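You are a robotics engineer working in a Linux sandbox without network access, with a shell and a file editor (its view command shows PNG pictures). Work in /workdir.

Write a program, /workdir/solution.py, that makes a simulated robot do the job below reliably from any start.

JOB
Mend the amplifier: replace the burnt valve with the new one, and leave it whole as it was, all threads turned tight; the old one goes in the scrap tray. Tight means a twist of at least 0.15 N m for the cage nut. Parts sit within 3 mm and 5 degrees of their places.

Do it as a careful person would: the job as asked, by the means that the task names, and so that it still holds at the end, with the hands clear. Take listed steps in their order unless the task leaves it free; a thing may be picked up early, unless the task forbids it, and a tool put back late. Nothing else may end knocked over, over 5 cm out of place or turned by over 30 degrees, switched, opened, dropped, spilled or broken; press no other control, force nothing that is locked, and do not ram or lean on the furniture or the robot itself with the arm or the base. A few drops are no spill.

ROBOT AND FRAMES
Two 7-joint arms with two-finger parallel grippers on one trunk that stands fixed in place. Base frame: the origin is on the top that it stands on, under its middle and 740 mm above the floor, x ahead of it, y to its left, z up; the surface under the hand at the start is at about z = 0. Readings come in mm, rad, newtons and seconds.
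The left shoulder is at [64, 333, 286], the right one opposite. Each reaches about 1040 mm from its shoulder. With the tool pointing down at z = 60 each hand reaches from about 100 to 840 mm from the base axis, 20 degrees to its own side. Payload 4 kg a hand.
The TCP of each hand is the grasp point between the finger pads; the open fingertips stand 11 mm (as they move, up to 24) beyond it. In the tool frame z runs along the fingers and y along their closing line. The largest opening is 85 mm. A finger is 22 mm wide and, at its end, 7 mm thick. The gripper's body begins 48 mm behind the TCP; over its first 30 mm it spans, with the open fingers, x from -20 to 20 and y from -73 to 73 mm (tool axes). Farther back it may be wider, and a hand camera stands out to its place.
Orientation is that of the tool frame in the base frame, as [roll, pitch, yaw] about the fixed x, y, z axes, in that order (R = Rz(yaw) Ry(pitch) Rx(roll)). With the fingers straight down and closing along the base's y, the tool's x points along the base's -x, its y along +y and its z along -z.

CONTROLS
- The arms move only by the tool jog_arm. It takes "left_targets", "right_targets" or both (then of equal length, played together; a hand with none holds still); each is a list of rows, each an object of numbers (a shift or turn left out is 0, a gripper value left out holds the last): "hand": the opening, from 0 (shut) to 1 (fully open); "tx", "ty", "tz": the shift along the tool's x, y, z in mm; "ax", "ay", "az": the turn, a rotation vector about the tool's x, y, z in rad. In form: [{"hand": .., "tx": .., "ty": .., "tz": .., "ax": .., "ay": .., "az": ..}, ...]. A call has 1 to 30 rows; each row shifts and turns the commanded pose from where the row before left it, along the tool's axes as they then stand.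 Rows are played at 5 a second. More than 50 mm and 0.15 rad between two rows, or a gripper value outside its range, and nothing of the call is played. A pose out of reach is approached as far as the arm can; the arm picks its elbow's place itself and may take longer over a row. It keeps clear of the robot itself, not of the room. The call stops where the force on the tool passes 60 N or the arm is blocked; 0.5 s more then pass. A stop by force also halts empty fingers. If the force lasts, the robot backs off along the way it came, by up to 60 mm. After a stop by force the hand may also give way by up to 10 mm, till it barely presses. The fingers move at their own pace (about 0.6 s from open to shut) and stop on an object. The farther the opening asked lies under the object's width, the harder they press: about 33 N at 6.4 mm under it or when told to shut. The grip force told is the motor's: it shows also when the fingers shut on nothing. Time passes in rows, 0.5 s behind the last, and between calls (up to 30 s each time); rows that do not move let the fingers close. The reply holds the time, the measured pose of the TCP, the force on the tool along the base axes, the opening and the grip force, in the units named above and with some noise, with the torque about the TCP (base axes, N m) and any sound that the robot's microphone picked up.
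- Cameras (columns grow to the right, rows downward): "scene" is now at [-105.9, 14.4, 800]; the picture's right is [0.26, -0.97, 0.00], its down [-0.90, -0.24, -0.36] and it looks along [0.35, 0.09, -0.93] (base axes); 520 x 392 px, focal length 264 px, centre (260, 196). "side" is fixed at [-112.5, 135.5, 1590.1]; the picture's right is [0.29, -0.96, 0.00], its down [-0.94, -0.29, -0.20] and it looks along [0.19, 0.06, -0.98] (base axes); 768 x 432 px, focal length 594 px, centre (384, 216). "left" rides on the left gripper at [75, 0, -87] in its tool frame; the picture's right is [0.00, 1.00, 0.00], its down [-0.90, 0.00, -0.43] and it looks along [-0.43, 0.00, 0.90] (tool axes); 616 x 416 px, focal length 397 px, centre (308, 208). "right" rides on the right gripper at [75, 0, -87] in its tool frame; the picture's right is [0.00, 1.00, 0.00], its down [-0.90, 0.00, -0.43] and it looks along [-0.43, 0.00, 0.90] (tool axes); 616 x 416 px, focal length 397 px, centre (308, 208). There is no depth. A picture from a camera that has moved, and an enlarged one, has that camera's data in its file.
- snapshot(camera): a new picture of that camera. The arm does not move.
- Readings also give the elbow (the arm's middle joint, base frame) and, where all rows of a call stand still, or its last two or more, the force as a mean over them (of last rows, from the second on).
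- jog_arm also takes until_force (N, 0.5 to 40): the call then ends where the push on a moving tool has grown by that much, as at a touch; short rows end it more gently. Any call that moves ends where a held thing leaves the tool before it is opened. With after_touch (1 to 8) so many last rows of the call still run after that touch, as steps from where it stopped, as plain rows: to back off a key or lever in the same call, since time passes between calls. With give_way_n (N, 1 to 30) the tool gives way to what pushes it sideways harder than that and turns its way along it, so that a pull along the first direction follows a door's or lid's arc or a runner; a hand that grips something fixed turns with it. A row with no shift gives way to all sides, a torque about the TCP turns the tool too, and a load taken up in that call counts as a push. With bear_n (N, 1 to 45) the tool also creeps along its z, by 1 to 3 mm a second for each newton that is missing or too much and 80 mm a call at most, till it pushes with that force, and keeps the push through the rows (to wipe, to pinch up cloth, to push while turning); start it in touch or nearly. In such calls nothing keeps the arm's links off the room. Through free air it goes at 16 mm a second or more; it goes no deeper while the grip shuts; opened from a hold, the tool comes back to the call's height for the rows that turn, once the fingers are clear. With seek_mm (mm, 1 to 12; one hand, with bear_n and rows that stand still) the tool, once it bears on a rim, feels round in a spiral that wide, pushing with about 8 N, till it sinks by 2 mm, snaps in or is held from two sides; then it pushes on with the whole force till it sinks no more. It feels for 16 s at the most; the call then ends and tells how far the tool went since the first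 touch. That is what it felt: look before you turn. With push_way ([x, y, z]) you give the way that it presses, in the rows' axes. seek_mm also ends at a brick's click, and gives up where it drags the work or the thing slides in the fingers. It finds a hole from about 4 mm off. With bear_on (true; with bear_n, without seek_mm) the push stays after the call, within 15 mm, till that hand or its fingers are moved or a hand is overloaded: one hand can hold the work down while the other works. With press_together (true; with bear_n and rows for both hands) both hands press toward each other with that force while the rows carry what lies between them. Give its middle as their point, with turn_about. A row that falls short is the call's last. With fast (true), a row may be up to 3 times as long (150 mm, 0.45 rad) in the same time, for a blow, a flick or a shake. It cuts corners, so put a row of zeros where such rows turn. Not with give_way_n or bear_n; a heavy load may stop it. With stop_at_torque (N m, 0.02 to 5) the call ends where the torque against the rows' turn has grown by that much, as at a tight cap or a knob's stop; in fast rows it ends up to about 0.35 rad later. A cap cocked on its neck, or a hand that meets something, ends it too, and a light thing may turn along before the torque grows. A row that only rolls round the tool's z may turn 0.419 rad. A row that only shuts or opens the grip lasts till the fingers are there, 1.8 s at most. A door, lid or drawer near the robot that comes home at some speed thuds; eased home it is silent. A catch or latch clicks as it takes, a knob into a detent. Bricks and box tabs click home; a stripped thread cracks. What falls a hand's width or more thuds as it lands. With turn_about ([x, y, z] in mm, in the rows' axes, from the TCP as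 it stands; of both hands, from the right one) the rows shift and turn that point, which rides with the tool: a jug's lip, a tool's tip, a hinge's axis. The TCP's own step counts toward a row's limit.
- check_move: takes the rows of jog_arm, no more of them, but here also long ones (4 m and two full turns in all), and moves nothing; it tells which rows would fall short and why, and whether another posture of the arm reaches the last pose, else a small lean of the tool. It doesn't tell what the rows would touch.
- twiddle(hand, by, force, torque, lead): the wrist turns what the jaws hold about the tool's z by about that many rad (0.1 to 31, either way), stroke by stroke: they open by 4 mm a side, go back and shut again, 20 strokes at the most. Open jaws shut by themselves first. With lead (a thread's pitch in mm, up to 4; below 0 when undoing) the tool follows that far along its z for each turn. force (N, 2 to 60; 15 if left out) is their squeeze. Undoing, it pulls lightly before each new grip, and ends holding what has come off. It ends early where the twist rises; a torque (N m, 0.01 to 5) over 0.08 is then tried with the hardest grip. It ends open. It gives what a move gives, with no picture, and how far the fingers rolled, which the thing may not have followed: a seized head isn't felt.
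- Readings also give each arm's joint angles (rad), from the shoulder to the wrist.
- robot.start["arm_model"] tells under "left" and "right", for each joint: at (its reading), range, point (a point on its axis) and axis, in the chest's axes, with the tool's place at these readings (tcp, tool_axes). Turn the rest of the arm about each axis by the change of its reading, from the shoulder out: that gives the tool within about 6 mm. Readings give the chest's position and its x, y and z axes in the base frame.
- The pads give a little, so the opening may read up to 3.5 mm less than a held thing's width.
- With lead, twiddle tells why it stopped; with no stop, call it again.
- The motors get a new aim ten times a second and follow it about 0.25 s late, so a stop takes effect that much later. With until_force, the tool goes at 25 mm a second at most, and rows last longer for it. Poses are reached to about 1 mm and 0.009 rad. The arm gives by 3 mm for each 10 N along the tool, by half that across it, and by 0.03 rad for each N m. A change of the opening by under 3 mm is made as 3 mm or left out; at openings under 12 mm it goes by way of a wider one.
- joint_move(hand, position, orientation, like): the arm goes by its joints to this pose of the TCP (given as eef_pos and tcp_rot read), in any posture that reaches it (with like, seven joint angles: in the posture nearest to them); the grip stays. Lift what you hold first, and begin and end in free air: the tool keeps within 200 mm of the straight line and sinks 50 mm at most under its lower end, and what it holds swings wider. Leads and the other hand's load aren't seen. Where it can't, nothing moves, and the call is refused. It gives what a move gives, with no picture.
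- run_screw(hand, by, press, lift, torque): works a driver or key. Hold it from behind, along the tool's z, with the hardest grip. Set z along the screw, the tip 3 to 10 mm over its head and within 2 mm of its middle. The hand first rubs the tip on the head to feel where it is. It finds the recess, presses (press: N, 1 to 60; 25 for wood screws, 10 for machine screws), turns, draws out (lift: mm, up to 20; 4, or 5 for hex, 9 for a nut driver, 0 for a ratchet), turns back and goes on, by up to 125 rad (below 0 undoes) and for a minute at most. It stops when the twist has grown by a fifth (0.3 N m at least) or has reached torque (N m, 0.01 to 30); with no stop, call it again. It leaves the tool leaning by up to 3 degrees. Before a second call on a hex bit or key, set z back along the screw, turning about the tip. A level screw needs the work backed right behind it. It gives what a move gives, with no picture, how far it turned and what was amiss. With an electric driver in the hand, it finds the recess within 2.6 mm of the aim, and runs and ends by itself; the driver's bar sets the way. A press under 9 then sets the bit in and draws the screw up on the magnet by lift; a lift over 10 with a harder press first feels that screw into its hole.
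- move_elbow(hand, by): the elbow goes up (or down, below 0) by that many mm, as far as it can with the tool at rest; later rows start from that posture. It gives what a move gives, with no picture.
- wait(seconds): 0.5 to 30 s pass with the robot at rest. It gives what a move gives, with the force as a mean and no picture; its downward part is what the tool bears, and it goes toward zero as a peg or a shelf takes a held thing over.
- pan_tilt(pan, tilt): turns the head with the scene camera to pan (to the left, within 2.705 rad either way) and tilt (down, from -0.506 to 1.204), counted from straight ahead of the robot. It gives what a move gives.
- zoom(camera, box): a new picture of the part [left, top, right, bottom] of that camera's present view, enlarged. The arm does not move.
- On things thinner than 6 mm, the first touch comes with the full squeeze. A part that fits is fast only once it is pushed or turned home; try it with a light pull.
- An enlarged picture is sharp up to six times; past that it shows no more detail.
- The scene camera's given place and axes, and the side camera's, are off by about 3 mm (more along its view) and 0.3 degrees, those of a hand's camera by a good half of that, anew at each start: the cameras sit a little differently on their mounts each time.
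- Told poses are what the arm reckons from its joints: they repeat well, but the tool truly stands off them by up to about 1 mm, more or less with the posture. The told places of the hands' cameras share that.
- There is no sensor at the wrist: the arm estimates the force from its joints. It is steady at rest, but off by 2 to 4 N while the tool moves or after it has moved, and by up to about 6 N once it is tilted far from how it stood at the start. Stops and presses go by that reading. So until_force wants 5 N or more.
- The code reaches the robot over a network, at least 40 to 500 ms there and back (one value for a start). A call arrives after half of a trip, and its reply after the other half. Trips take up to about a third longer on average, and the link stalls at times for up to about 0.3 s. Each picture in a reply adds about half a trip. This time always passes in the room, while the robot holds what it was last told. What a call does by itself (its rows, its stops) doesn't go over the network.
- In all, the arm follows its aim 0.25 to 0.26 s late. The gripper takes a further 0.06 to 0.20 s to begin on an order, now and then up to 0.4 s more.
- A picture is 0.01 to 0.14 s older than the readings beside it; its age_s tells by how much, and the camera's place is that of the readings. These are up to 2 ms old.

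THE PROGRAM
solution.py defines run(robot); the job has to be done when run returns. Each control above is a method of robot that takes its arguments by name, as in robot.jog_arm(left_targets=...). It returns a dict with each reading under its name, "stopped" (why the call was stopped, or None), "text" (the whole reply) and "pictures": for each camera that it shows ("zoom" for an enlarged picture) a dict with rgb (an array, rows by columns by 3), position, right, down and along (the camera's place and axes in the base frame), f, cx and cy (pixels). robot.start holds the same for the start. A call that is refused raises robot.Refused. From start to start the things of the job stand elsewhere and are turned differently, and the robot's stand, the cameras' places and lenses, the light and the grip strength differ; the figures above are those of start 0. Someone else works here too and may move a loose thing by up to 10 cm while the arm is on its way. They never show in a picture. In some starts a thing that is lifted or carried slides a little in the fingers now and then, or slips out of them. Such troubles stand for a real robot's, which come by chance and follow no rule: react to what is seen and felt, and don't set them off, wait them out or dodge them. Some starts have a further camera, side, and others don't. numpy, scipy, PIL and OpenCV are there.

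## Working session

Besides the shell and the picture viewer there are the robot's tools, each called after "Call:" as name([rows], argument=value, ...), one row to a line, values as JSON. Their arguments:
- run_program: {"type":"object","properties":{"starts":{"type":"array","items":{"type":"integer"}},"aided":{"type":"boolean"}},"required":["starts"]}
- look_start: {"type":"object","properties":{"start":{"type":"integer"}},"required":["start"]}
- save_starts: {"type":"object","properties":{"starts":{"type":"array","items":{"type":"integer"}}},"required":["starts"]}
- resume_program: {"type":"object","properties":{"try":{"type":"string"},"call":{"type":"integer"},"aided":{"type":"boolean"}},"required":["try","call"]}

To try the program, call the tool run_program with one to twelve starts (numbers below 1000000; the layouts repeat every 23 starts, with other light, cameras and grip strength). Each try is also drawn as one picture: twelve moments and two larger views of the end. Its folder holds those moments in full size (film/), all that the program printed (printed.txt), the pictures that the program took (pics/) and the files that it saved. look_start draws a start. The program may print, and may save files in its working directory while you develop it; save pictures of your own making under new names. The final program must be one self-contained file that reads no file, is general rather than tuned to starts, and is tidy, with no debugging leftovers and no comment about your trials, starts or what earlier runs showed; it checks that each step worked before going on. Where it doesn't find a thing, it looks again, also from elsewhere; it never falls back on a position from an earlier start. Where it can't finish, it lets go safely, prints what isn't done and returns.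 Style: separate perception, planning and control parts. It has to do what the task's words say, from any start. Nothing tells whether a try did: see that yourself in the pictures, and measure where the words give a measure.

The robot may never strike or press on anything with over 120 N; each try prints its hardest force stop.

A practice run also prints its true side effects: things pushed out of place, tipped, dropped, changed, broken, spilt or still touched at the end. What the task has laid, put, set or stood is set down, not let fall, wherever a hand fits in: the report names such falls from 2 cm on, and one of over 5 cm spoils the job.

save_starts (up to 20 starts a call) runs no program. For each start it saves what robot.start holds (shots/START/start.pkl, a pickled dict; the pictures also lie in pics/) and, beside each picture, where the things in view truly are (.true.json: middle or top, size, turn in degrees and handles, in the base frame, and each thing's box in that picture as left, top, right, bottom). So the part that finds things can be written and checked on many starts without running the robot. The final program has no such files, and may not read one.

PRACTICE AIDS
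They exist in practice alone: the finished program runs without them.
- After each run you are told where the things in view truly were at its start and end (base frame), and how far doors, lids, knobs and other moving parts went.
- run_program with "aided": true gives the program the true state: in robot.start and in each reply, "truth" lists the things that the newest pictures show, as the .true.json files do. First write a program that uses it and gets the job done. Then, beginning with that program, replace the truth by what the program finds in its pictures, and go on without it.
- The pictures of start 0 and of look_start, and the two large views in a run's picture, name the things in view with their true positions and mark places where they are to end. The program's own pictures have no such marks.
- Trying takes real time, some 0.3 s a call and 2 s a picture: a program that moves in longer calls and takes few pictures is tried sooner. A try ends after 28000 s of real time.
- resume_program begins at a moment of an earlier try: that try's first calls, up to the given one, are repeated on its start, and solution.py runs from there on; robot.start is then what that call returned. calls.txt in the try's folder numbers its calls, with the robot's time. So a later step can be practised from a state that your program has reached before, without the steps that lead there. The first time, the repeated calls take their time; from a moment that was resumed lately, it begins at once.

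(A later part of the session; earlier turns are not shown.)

```bash
cd /workdir && cat dev/src/e_job.py; cat dev/src/z_dev.py
```

```text
# ======================================================================================================
# Control: the job
# ======================================================================================================

LEFT_REST = ([220, 560, 430], 220, [0.7, -0.43, 1.06, 1.56, 0.38, 1.79, 2.84])   # place, yaw and posture
LOOKOUTS = (([300, -60, 430], -0.1), ([270, -300, 400], 0.15), ([290, 30, 430], -0.35))   # hand and head
NUT_TORQUE = 0.25
PRESS_LIMIT = 48.0


class Job:
    def __init__(self, robot):
        self.robot = robot
        self.arm = Arm(robot, "right")
        self.mount = np.zeros(6)
        self.amplifier = self.free = self.tray = self.new_valve = self.socket = None
        self.loose = []         # things on the table
        self.parking = {}       # (kind, offset in the amplifier) -> the thing taken from there
        self.held = self.offset = self.twist = None

    def steps(self):
        steps = [("find the amplifier, the new valve and the tray", self.prepare)]
        order = [(NUT, -STUD), (NUT, STUD), (CAGE, 0), (CAP, -PIN), (CAP, PIN), (CLAMP, 0)]
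        steps += [(f"take off a {kind.name}", self.take_off, kind, offset) for kind, offset in order]
        steps += [("put the burnt valve in the scrap tray", self.scrap_burnt_valve),
                  ("plug in the new valve", self.plug_in_new_valve)]
        steps += [(f"put back a {kind.name}", self.put_back, kind, offset) for kind, offset in order[::-1]]
        return steps

    # ---- Looking ----

    def look(self):
        return View(self.robot.snapshot(camera="right")["pictures"]["right"], self.mount)

    def look_from_head(self, lookout):
        place, pan = lookout
        self.arm.travel(place, [120], height=place[2])
        self.robot.pan_tilt(pan=pan, tilt=1.2)
        return View(self.robot.snapshot(camera="scene")["pictures"]["scene"])

    def look_over_amplifier(self):
        self.arm.travel(shifted(self.amplifier, 35, z=290)[:3], self.amplifier[3:], opening=FULL_OPENING)
        return self.look()

    def boxes(self, but=None):
        return obstacles(self.amplifier, [thing for thing in self.loose if thing is not but])

    def prepare(self):
        left = Arm(self.robot, "left")
        for arm in (left, self.arm):
            arm.move([min(arm.aim[0], 300), *arm.aim[1:]])
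        place, yaw, posture = LEFT_REST
        left.call("joint_move", hand="left", position=place, like=posture,
                  orientation=Rotation.from_matrix(attitude(yaw)).as_euler("xyz").tolist())
        for lookout in LOOKOUTS:
            if self.survey(self.look_from_head(lookout)) and self.measure_amplifier():
                break
        else:
            raise Unfinished("the amplifier, the valve stand or the tray was not found")
        self.find(self.new_valve, radius=45)
        for kind, offset in ((CAGE, 0), (CLAMP, 0), (NUT, -STUD), (NUT, STUD), (CAP, -PIN), (CAP, PIN)):
            self.parking[kind, offset] = Thing(kind, parking_pose(kind, self.free, self.boxes()))
            self.loose.append(self.parking[kind, offset])

    def survey(self, view):
        amplifier = find_by_colour(view, AMPLIFIER, is_dark, 130, 180)
        tray = find_by_colour(view, TRAY, is_orange, 20, 90)
        stand = find_by_colour(view, STAND, is_wood, 22, 90)
        if amplifier is None or tray is None or stand is None:
            return False
        self.amplifier, self.free = amplifier, free_table(view)
        self.tray, self.new_valve = Thing(TRAY, tray), Thing(VALVE, stand + [0, 0, 10, 0])
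        self.loose = [self.tray, Thing(STAND, stand), self.new_valve]
        return True

    def measure_amplifier(self):
        """Look at both nuts from several sides. That fixes the amplifier's pose and the camera's mount."""
        fit = locate(self.look_over_amplifier(), closed_cage_shape, self.amplifier, 25, 5)
        if fit.support < 0.3:
            return False
        sightings, places = [], [home_pose(fit.pose, NUT, offset) for offset in (STUD, -STUD)]
        for index, place in enumerate(places):
            low, high = stroke_range(place)
            for z, yaw in ((265, working_yaw(NUT, place)), (245, high), (218, low)):
                self.arm.travel([*place[:2], z], [yaw], opening=FULL_OPENING if z > 230 else 55)
                view = self.look()
                nut = locate(view, nut_shape, place, 8)
                if nut.support < 0.45:
                    return False
                bore = refine(view, bore_shape, nut.pose, [3, 3, 0, 0]).pose
                sightings.append((view.picture, index, view.project(bore[:3] + [0, 0, 15])))
        self.mount, (first, second) = calibrate(sightings, [place[:2] for place in places])
        self.amplifier = np.array([*(first + second) / 2, 0, bearing(first - second)])
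        return abs(apart(first, second) - 2 * STUD) < 1.5

    def amplifier_moved(self, view):
        """Check the amplifier's pose in a picture, and correct it if it is clearly another."""
        fit = locate(view, chassis_shape, self.amplifier, 8, 2)
        if fit.support < 0.38:
            fit = locate(view, chassis_shape, self.amplifier, 120, 25)
        moved = fit.support > 0.5 and (apart(fit.pose, self.amplifier) > 2.5
                                       or abs(fit.pose[3] - self.amplifier[3]) > 1.2)
        if moved:
            self.amplifier = fit.pose
        return moved

    def hover(self, kind, offset, z, height=CRUISE, opening=None):
        """Bring the TCP to height z over a part's place. Returns that place and the picture from there."""
        for _ in range(4):
            home, tilt = home_pose(self.amplifier, kind, offset), self.arm.angles[1] if self.held else 0
            self.arm.travel([*home[:2], z], [working_yaw(kind, home, tilt), tilt], height, opening)
            view = self.look()
            if not self.amplifier_moved(view):
                return home, view
        raise Unfinished("the amplifier does not stay in place")

    def search_views(self, thing, radius):
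        """Pictures in which a thing may be, each with the radius to search, from close by to far."""
        kind, (x, y, z, _) = thing.kind, thing.pose
        yaw = 90 if kind.round else nearest_angle(thing.pose[3], 90)
        self.arm.travel([x, y, z + kind.grip + 90], [yaw], opening=FULL_OPENING)
        view = self.look()
        yield view, radius
        yield view, 130
        for yaw in (90, 20, 160):
            self.arm.travel([*([x, y] + 55 * heading(yaw)), 300], [yaw])
            yield self.look(), 150
        for lookout in LOOKOUTS:
            view = self.look_from_head(lookout)
            corners = view.project(np.array([[x + dx, y + dy, 0] for dx in (-220, 220) for dy in (-220, 220)]))
            box = np.clip([corners.min(0), corners.max(0)], 0, view.size).astype(int).ravel().tolist()
            yield View(self.robot.zoom(camera="scene", box=box)["pictures"]["zoom"]), 200

    def find(self, thing, radius=12):
        kind = thing.kind
        twins = [other.pose for other in self.loose if other.kind is kind and other is not thing]
        for view, reach in self.search_views(thing, radius):
            swing = 0 if kind.round else 6 if reach == radius else 90
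            fit = locate(view, kind.shape, thing.pose, reach, swing, twins)
            if fit.support >= kind.support:
                thing.pose = fit.pose
                return
        raise Unfinished(f"the {kind.name} was not found")

    # ---- Holding ----

    def held_pose(self):
        return np.append(self.arm.position + self.arm.axes @ self.offset, self.arm.yaw + self.twist)

    def note_hold(self, pose):
        self.offset = self.arm.axes.T @ (pose[:3] - self.arm.position)
        self.twist = nearest_angle(pose[3] - self.arm.yaw, 0)

    def watch_hold(self, view):
        """See how far the held part has slid down in the fingers."""
        kind = self.held.kind
        fit = locate_height(view, kind.shape, self.held_pose(), 12, 4)
        if fit.support >= 0.8 * kind.support:
            self.note_hold(fit.pose)

    def tcp_height(self, foot):
        """The TCP's height at which the held part's foot is at this one."""
        return foot + self.arm.position[2] - self.held_pose()[2]

    def bring(self, pose):
        """Move the held part to a pose close by."""
        now = self.held_pose()
        turn = None if self.held.kind.round else self.arm.yaw + nearest_angle(pose[3] - now[3], 0)
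        self.arm.settle(self.arm.position + pose[:3] - now[:3], turn)

    def take_hold(self, thing):
        """Shut the fingers. Returns whether the thing is between them."""
        self.arm.grip(0)
        if abs(self.arm.width - thing.kind.width) > 2.5:
            self.arm.grip(thing.kind.opening)
            return False
        self.held, self.arm.held_width = thing, self.arm.width
        self.note_hold(thing.pose)
        return True

    def let_go(self, opening):
        self.arm.unload()
        self.held = None
        self.arm.grip(opening)

    def descend_on(self, thing, yaw):
        """Lower the open hand round a thing. Returns whether it got there freely."""
        goal = thing.pose[:3] + [0, 0, thing.kind.grip]
        self.arm.settle(goal + [0, 0, 30], yaw)
        if self.arm.feel(goal[2], force=8, step=5) and self.arm.feel(goal[2], force=8):
            return False
        self.arm.settle(goal, yaw)
        return True

    def seen_in_place(self, thing, radius):
        kind = thing.kind
        fit = locate(self.look(), kind.shape, thing.pose, radius, 0 if kind.round else 3)
        if fit.support >= 0.85 * kind.support:
            thing.pose = fit.pose
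            return True
        return False

    def pick_up(self, thing):
        kind = thing.kind
        for _ in range(5):
            self.find(thing)
            angles = grasp_angles(thing, self.boxes(but=thing))
            self.arm.travel(thing.pose[:3] + [0, 0, kind.grip + 35], angles, opening=kind.opening)
            if (self.seen_in_place(thing, 12)
                    and self.descend_on(thing, None if kind.round else nearest_angle(thing.pose[3], angles[0]))
                    and self.seen_in_place(thing, 3) and self.take_hold(thing)):
                if self.seen_in_place(thing, 3):
                    self.note_hold(thing.pose)
                    self.loose.remove(thing)
                    self.arm.rise(30, step=10)
                    return
                self.let_go(kind.opening)
            self.arm.rise(60, step=20)
        raise Unfinished(f"the {kind.name} could not be picked up")

    def carrying_height(self):
        return max(CRUISE, self.tcp_height(212))

    def set_down(self, thing, spot):
        """Stand the held thing on the table, at the spot or at another one if something is there."""
        kind, taken = thing.kind, []
        for _ in range(4):
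            self.arm.travel(spot[:3] + [0, 0, kind.grip + 30], [spot[3], self.arm.angles[1]], self.carrying_height())
            self.watch_hold(self.look())
            touched = self.arm.feel(self.tcp_height(-8))
            if touched and self.held_pose()[2] > 4:
                touched = self.arm.feel(self.tcp_height(-8))
                self.watch_hold(self.look())
            if touched and self.held_pose()[2] < 8:
                thing.pose = self.held_pose() * [1, 1, 0, 1]
                self.let_go(kind.opening)
                self.loose.append(thing)
                self.arm.rise(40, step=15)
                return
            self.arm.rise(30, step=10)
            taken.append(Box(spot, kind.size))
            spot = parking_pose(kind, self.free, self.boxes() + taken)
        raise Unfinished(f"the {kind.name} could not be set down")

    def deliver(self, thing, put_down):
        """Do `put_down` with the thing in the hand, picking it up first, and again if it slips out."""
        for _ in range(4):
            try:
                if not self.held:
                    self.pick_up(thing)
                if put_down():
                    return
                self.set_down(thing, parking_pose(thing.kind, self.free, self.boxes()))
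            except Dropped:
                thing.pose = self.held_pose() * [1, 1, 0, 1]
                self.held = None
                self.loose += [thing] * (thing not in self.loose)
        raise Unfinished(f"the {thing.kind.name} could not be put in its place")

    # ---- Taking apart ----

    def grasp_in_place(self, thing, offset, yaw=None):
        kind = thing.kind
        for _ in range(3):
            thing.pose, _ = self.hover(kind, offset, kind.home + kind.grip + 40, opening=kind.opening)
            if yaw is not None:
                self.arm.move([*self.arm.aim, yaw])
            if self.descend_on(thing, None if kind.round else thing.pose[3]) and self.take_hold(thing):
                return
            self.arm.rise(40, step=15)
        raise Unfinished(f"the {kind.name} could not be gripped")

    def pull_out(self, thing, offset):
        """Draw a part straight up off its seat, slowly while that holds it back."""
        for _ in range(3):
            self.grasp_in_place(thing, offset)
            start = self.arm.position[2]
            try:
                while self.arm.position[2] < start + 8 or self.arm.push < -8:
                    if self.arm.push < -PRESS_LIMIT or self.arm.aim[2] > start + 40:
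                        self.arm.rise(GIVE * self.arm.push, step=2)
                        self.let_go(thing.kind.opening)
                        raise Unfinished(f"the {thing.kind.name} does not come off")
                    self.arm.rise(2.5)
                self.arm.rise(25, step=10)
                return
            except Dropped:
                self.held = None
        raise Unfinished(f"the {thing.kind.name} slips out of the fingers")

    def unscrew(self, nut, offset):
        self.grasp_in_place(nut, offset, stroke_range(home_pose(self.amplifier, NUT, offset))[0])
        self.held = self.arm.held_width = None
        for turns in (13, 2, 2, 4, 6):
            for count in range(turns):
                self.arm.stroke(-1, 21 if count else 15, sink=-0.5 if turns == 13 else 0)
                if count < turns - 1:
                    self.arm.stroke(1, 34)
            height = self.arm.position[2]
            nut.pose[2] = height - NUT.grip
            if self.take_hold(nut) and not self.arm.feel(height + 14, force=7, step=2):
                return
            self.arm.settle([*nut.pose[:2], height])
            self.let_go(34)
            self.arm.stroke(1, 34)
        raise Unfinished("the cage nut does not come off")

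    def take_off(self, kind, offset):
        thing = self.parking[kind, offset]
        spot = thing.pose
        self.loose.remove(thing)
        (self.unscrew if kind is NUT else self.pull_out)(thing, offset)
        self.deliver(thing, lambda: self.set_down(thing, spot) or True)
        if not self.seen_in_place(thing, 6):
            self.find(thing)
        if kind is NUT:
            self.arm.rise(150)
            self.arm.raise_elbow()

    def scrap_burnt_valve(self):
        self.socket = find_burnt_side(self.look_over_amplifier(), self.amplifier)
        for offset in (-SOCKET, SOCKET):
            if self.socket is None:
                self.socket = find_burnt_side(self.hover(VALVE, offset, 260)[1], self.amplifier)
        if self.socket is None:
            raise Unfinished("neither valve looks burnt")
        valve = Thing(VALVE, None)
        self.pull_out(valve, self.socket)
        self.deliver(valve, self.lay_in_tray)

    def tray_seen(self, radius, swing):
        fit = locate(self.look(), TRAY.shape, self.tray.pose, radius, swing)
        if fit.support >= TRAY.support:
            self.tray.pose = fit.pose
        return fit.support >= TRAY.support

    def go_over_tray(self):
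        """Go to where the camera sees the tray, and return a path into it that the arm can follow."""
        for lookout in LOOKOUTS:
            paths = tray_paths(self.tray.pose, self.boxes(but=self.tray)) or [tray_path(self.tray.pose[:2], 160)]
            first = paths[0][0]
            self.arm.travel([*first[:2], 290], [min(first[3], 140)])
            self.arm.move(first)
            if self.tray_seen(20, 8) or self.tray_seen(120, 45):
                for path in tray_paths(self.tray.pose, self.boxes(but=self.tray))[:20]:
                    if self.arm.can_follow(path):
                        return path
                raise Unfinished("the scrap tray is out of reach")
            self.arm.move([*first[:2], 290, 140, 0, 0])
            found = find_by_colour(self.look_from_head(lookout), TRAY, is_orange, 20, 90)
            self.tray.pose = self.tray.pose if found is None else found
        raise Unfinished("the scrap tray was not found")

    def lay_in_tray(self):
        for _ in range(4):
            above, tipped, near, down = self.go_over_tray()
            planned = self.tray.pose
            self.arm.move(above, tipped, near)
            landed = self.arm.feel(down[2])
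            if landed and self.arm.position[2] > 62:
                landed = self.arm.feel(down[2])
            if landed and self.arm.position[2] < 68 and self.tray_seen(10, 4) and apart(planned, self.tray.pose) < 15:
                self.let_go(VALVE.opening)
                self.arm.move(self.arm.aim - 30 * self.arm.aim_axes[:, 2] + [0, 0, 40], step=20)
            else:
                self.arm.rise(40, step=20)
            self.arm.move(tipped, above)
            inside = not self.held and is_dark(tray_floor(self.look(), self.tray.pose)).mean() > 0.06
            self.arm.move([*above[:2], 290, 140, 0, 0])
            if inside:
                return True
            if not self.held:
                raise Unfinished("the burnt valve is not seen in the scrap tray")
        raise Unfinished("the burnt valve could not be laid in the scrap tray")

    # ---- Putting together ----

    def enter(self, offset):
        """Lower the held part onto its studs, pins or socket, feeling for them. Returns whether it is on."""
        kind = self.held.kind
        clear = {CAGE: 200, VALVE: 145}.get(kind, kind.rim + 25)
        home, view = self.hover(kind, offset, self.tcp_height(clear), self.carrying_height())
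        self.watch_hold(view)
        if kind is VALVE:
            socket = locate(view, socket_shape, home, 3)
            home = socket.pose if socket.support > 0.6 else home
        self.bring(np.array([*home[:2], clear, home[3]]))
        self.arm.feel(self.tcp_height(kind.rim + 8), force=8, step=5)
        self.arm.sounds.clear()
        for shift in probing_offsets(1.3 if kind is VALVE else 1.7):
            self.bring(np.array([*(home[:2] + shift), max(kind.rim, self.held_pose()[2]) + 5, home[3]]))
            touched = self.arm.feel(self.tcp_height(kind.home - 4), step=2)
            self.watch_hold(self.look())
            if touched and self.held_pose()[2] < kind.entered:
                return True
            self.arm.rise(max(kind.rim - self.held_pose()[2], 0) + 1, step=5)
        self.arm.rise(15, step=5)
        return False

    def press(self):
        """Push down until something snaps in or the force is as high as it should get."""
        spot = self.arm.position[:2]
        for _ in range(40):
            if self.arm.heard("snap") or self.arm.push > PRESS_LIMIT:
                break
            self.arm.move(self.arm.aim + [*0.6 * (spot - self.arm.position[:2]), -1.5])
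        return self.arm.heard("snap")

    def insert(self, offset):
        """Put the held part in its place and let go. Returns False, still holding it, if it won't go on."""
        kind = self.held.kind
        if not self.enter(offset):
            return False
        snapped = kind in (VALVE, CAP) and self.press()
        self.let_go(min(kind.opening, 42))
        self.arm.rise(35, step=15)
        if kind in (VALVE, CAP) and not snapped:
            self.push_home(kind, offset)
        return True

    def touch_top(self, kind, offset):
        """Lay the shut fingertips on a part. Returns how far above its home it is."""
        home = home_pose(self.amplifier, kind, offset)
        seated = kind.home + kind.size[2] + FINGERTIP
        self.arm.move([*home[:2], seated + 20, self.arm.angles[0], 0, 0])
        self.arm.grip(0)
        self.arm.settle([*home[:2], seated + 15])
        self.arm.feel(seated - 5, step=2)
        return self.arm.position[2] - seated

    def push_home(self, kind, offset):
        """Press on the top of a part that has not snapped in."""
        done = abs(self.touch_top(kind, offset)) < 1.5 or self.press()
        self.arm.rise(35, step=5)
        if not done:
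            raise Unfinished(f"the {kind.name} does not snap in")

    def height_in_place(self, kind, offset):
        """How far above its home a part is seen to be; None if it is not seen there."""
        home = home_pose(self.amplifier, kind, offset)
        fit = locate_height(self.look(), kind.shape, home, 3, 12)
        return fit.pose[2] - kind.home if fit.support >= 0.7 * kind.support else None

    def check_home(self, kind, offset):
        """See that a part sits in its place; where the picture leaves a doubt, feel it."""
        height = self.height_in_place(kind, offset)
        if height is None or abs(height) > 1.5:
            height = self.touch_top(kind, offset)
            self.arm.rise(35, step=15)
        if abs(height) > 2.8:
            raise Unfinished(f"the {kind.name} does not sit in its place")

    def plug_in_new_valve(self):
        self.deliver(self.new_valve, lambda: self.insert(self.socket))
        self.check_home(VALVE, self.socket)

    def screw_down(self, offset):
        """Turn a nut that sits on its stud down, until it is both low and tight."""
        tight = False
        for _ in range(8):
            home, _ = self.hover(NUT, offset, NUT.home + NUT.grip + 35, opening=NUT.opening)
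            height = self.height_in_place(NUT, offset)
            if height is None:
                raise Unfinished("the cage nut is not seen on its stud")
            if tight and height < 1.2:
                return
            low, high = stroke_range(home)
            self.arm.move([*self.arm.aim, low if tight else high])
            if not self.descend_on(Thing(NUT, home + [0, 0, max(height - 0.5, 0), 0]), None):
                continue
            if tight:
                self.arm.stroke(-1, 15)
                self.arm.grip(34)
            for _ in range(int((height - 0.8) / 0.5)):
                if self.arm.stroke(1, 21, 0.5, stop_at_torque=0.45):
                    break
                self.arm.stroke(-1, 34)
            tight = self.arm.tighten(NUT_TORQUE)
            self.arm.grip(NUT.opening)
            self.arm.rise(35, step=15)
        raise Unfinished("the cage nut does not get tight")

    def put_back(self, kind, offset):
        self.deliver(self.parking[kind, offset], lambda: self.insert(offset))
        if kind is NUT:
            self.screw_down(offset)
            self.arm.rise(30)
            self.arm.raise_elbow()
        elif kind is not CAP:
            self.check_home(kind, offset)

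    def withdraw(self):
        """Set down what is still held, and take the hand away."""
        if self.held:
            self.set_down(self.held, parking_pose(self.held.kind, self.free, self.boxes()))
        self.arm.travel([300, -150, 330], [90], height=290, opening=FULL_OPENING)


def run(robot):
    job = Job(robot)
    steps = job.steps()
    try:
        while steps:
            _, action, *arguments = steps[0]
            action(*arguments)
            steps.pop(0)
    except (Unfinished, Dropped, robot.Refused) as reason:
        print(f"Stopped: {reason}. Not done: {'; '.join(step[0] for step in steps)}.")
    try:
        job.withdraw()
    except (Unfinished, Dropped, robot.Refused) as reason:
        print(f"The hand could not be withdrawn: {reason}.")
    if not steps:
        print("The amplifier is mended.")


# ---------------- development logging ----------------
import builtins, json, functools, traceback
np.set_printoptions(precision=1, suppress=True, linewidth=220)
_log = open('log.txt', 'w'); _state = dict(truth=[], n=0, job=None, clock=0, depth=0)
def log(*a): builtins.print(*a, file=_log, flush=True)
def _near(name, X):
    c = [t for t in _state['truth'] if name in t['name'] and 'centre' in t]
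    if not c: return None
    t = min(c, key=lambda t: np.linalg.norm(np.array([*t['centre'][:2], t['foot_top_z'][0]])-X[:3]))
    return np.array([*t['centre'][:2], t['foot_top_z'][0]])-X[:3], t['tilt']
class _Robot:
    def __init__(s, r): s.r = r; s.start = r.start; s.Refused = r.Refused; s.n = 0
    def __getattr__(s, name):
        def f(**k):
            s.n += 1
            try: r = getattr(s.r, name)(**k)
            except s.Refused as e: log('  REFUSED', name, e); raise
            if 'truth' in r: _state['truth'] = r['truth']
            if 'right_eef_pos' in r and name != 'check_move':
                _state['clock'] = r['clock']; g = lambda k: np.array(r['right_'+k])
                extra = [l for l in r['text'].split('\n') if not l.startswith(('left_', 'right_', 'chest', 'head', 'clock', 'stopped')) and 'joints allow' not in l]
                log(f"  #{s.n} [{r['clock']}] {name} {len(k.get('right_targets', []))}{[x for x in k if 'targets' not in x] or ''} p={g('eef_pos')} F={g('ft_force')} Mz={g('moment')[2]} w={g('gripper_width')} g={g('finger_force')} q={g('joint angles')}", (r['stopped'] or '')[:110], extra or '')
            elif name == 'check_move': log(f'  #{s.n} check_move', {k: v for k, v in r.items() if 'short' in k}, r['text'][:200].replace('\n', ' | '))
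            else:
                _state['n'] += 1; log(f'  #{s.n} {name}', k, 'pic', _state['n'])
                p = list(r['pictures'].values())[0]; d = {k: np.asarray(v).tolist() for k, v in p.items() if k != 'rgb'}; j = _state['job']
                d.update(truth=r.get('truth', []), mount=j.mount.tolist(), tcp=j.arm.position.tolist(), R=j.arm.axes.tolist(), width=j.arm.width, amp=None if j.amplifier is None else j.amplifier.tolist())
                from PIL import Image
                Image.fromarray(p['rgb']).save(f"s{_state['n']:03d}.png"); json.dump(d, open(f"s{_state['n']:03d}.json", 'w'))
            return r
        return f
def _fmt(x):
    if isinstance(x, Thing): return f'<{x.kind.name} {x.pose}>'
    if isinstance(x, Kind): return x.name
    if isinstance(x, View): return 'view'
    if isinstance(x, Fit): return f'{x.pose} s={x.support:.2f}'
    if callable(x): return getattr(x, '__name__', 'f')
    if isinstance(x, (tuple, list)): return '('+', '.join(_fmt(y) for y in x)+')'
    if isinstance(x, float): return f'{x:.2f}'
    return str(x)
_NAMES = dict(nut_shape='cage nut', cap_shape='clamp cap', clamp_shape='valve clamp', cage_shape='valve cage', valve_shape='new valve', tray_shape='scrap tray')
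def _wrap_fit(f):
    def g(view, shape, guess, *a):
        r = f(view, shape, guess, *a); t = _near(_NAMES.get(shape.__name__, '??'), r.pose)
        log(f"FIT {f.__name__} pic{_state['n']} {shape.__name__} {_fmt(a[:2])} d={r.pose-guess} -> {_fmt(r)}", f'truth-fit={t[0]} tilt {t[1]}' if t else ''); return r
    return g
locate, locate_height = _wrap_fit(locate), _wrap_fit(locate_height)
def _wrap(name, f):
    @functools.wraps(f)
    def g(*a, **k):
        args = a[1:] if isinstance(a[0], Job) else a[:1]
        log(f"CALL {name} {_fmt(args)[:150]}")
        try: r = f(*a, **k)
        except Exception as e: log('RAISE', name, type(e).__name__, e); raise
        j = _state['job']
        if r is not None or j.held: log(f'RET {name}', _fmt(r)[:150] if r is not None else '', f'held={j.held_pose()} off={j.offset}' if j.held and j.offset is not None else '')
        return r
    return g
for _n in 'take_off put_back scrap_burnt_valve plug_in_new_valve measure_amplifier find pick_up set_down take_hold enter press push_home touch_top screw_down go_over_tray lay_in_tray check_home withdraw unscrew pull_out'.split():
    if hasattr(Job, _n): setattr(Job, _n, _wrap(_n, getattr(Job, _n)))
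for _n in 'grasp_angles parking_pose find_burnt_side'.split(): globals()[_n] = _wrap(_n, globals()[_n])
_init = Job.__init__
def _job_init(s, robot): _state['job'] = s; _init(s, robot)
Job.__init__ = _job_init
_run = run
def run(robot):
    try: _run(_Robot(robot))
    except Exception: log(traceback.format_exc()); raise
    j = _state['job']; log('END', _state['clock'], 'mount', j.mount[:3], np.degrees(j.mount[3:])*10, 'amp', j.amplifier)
```

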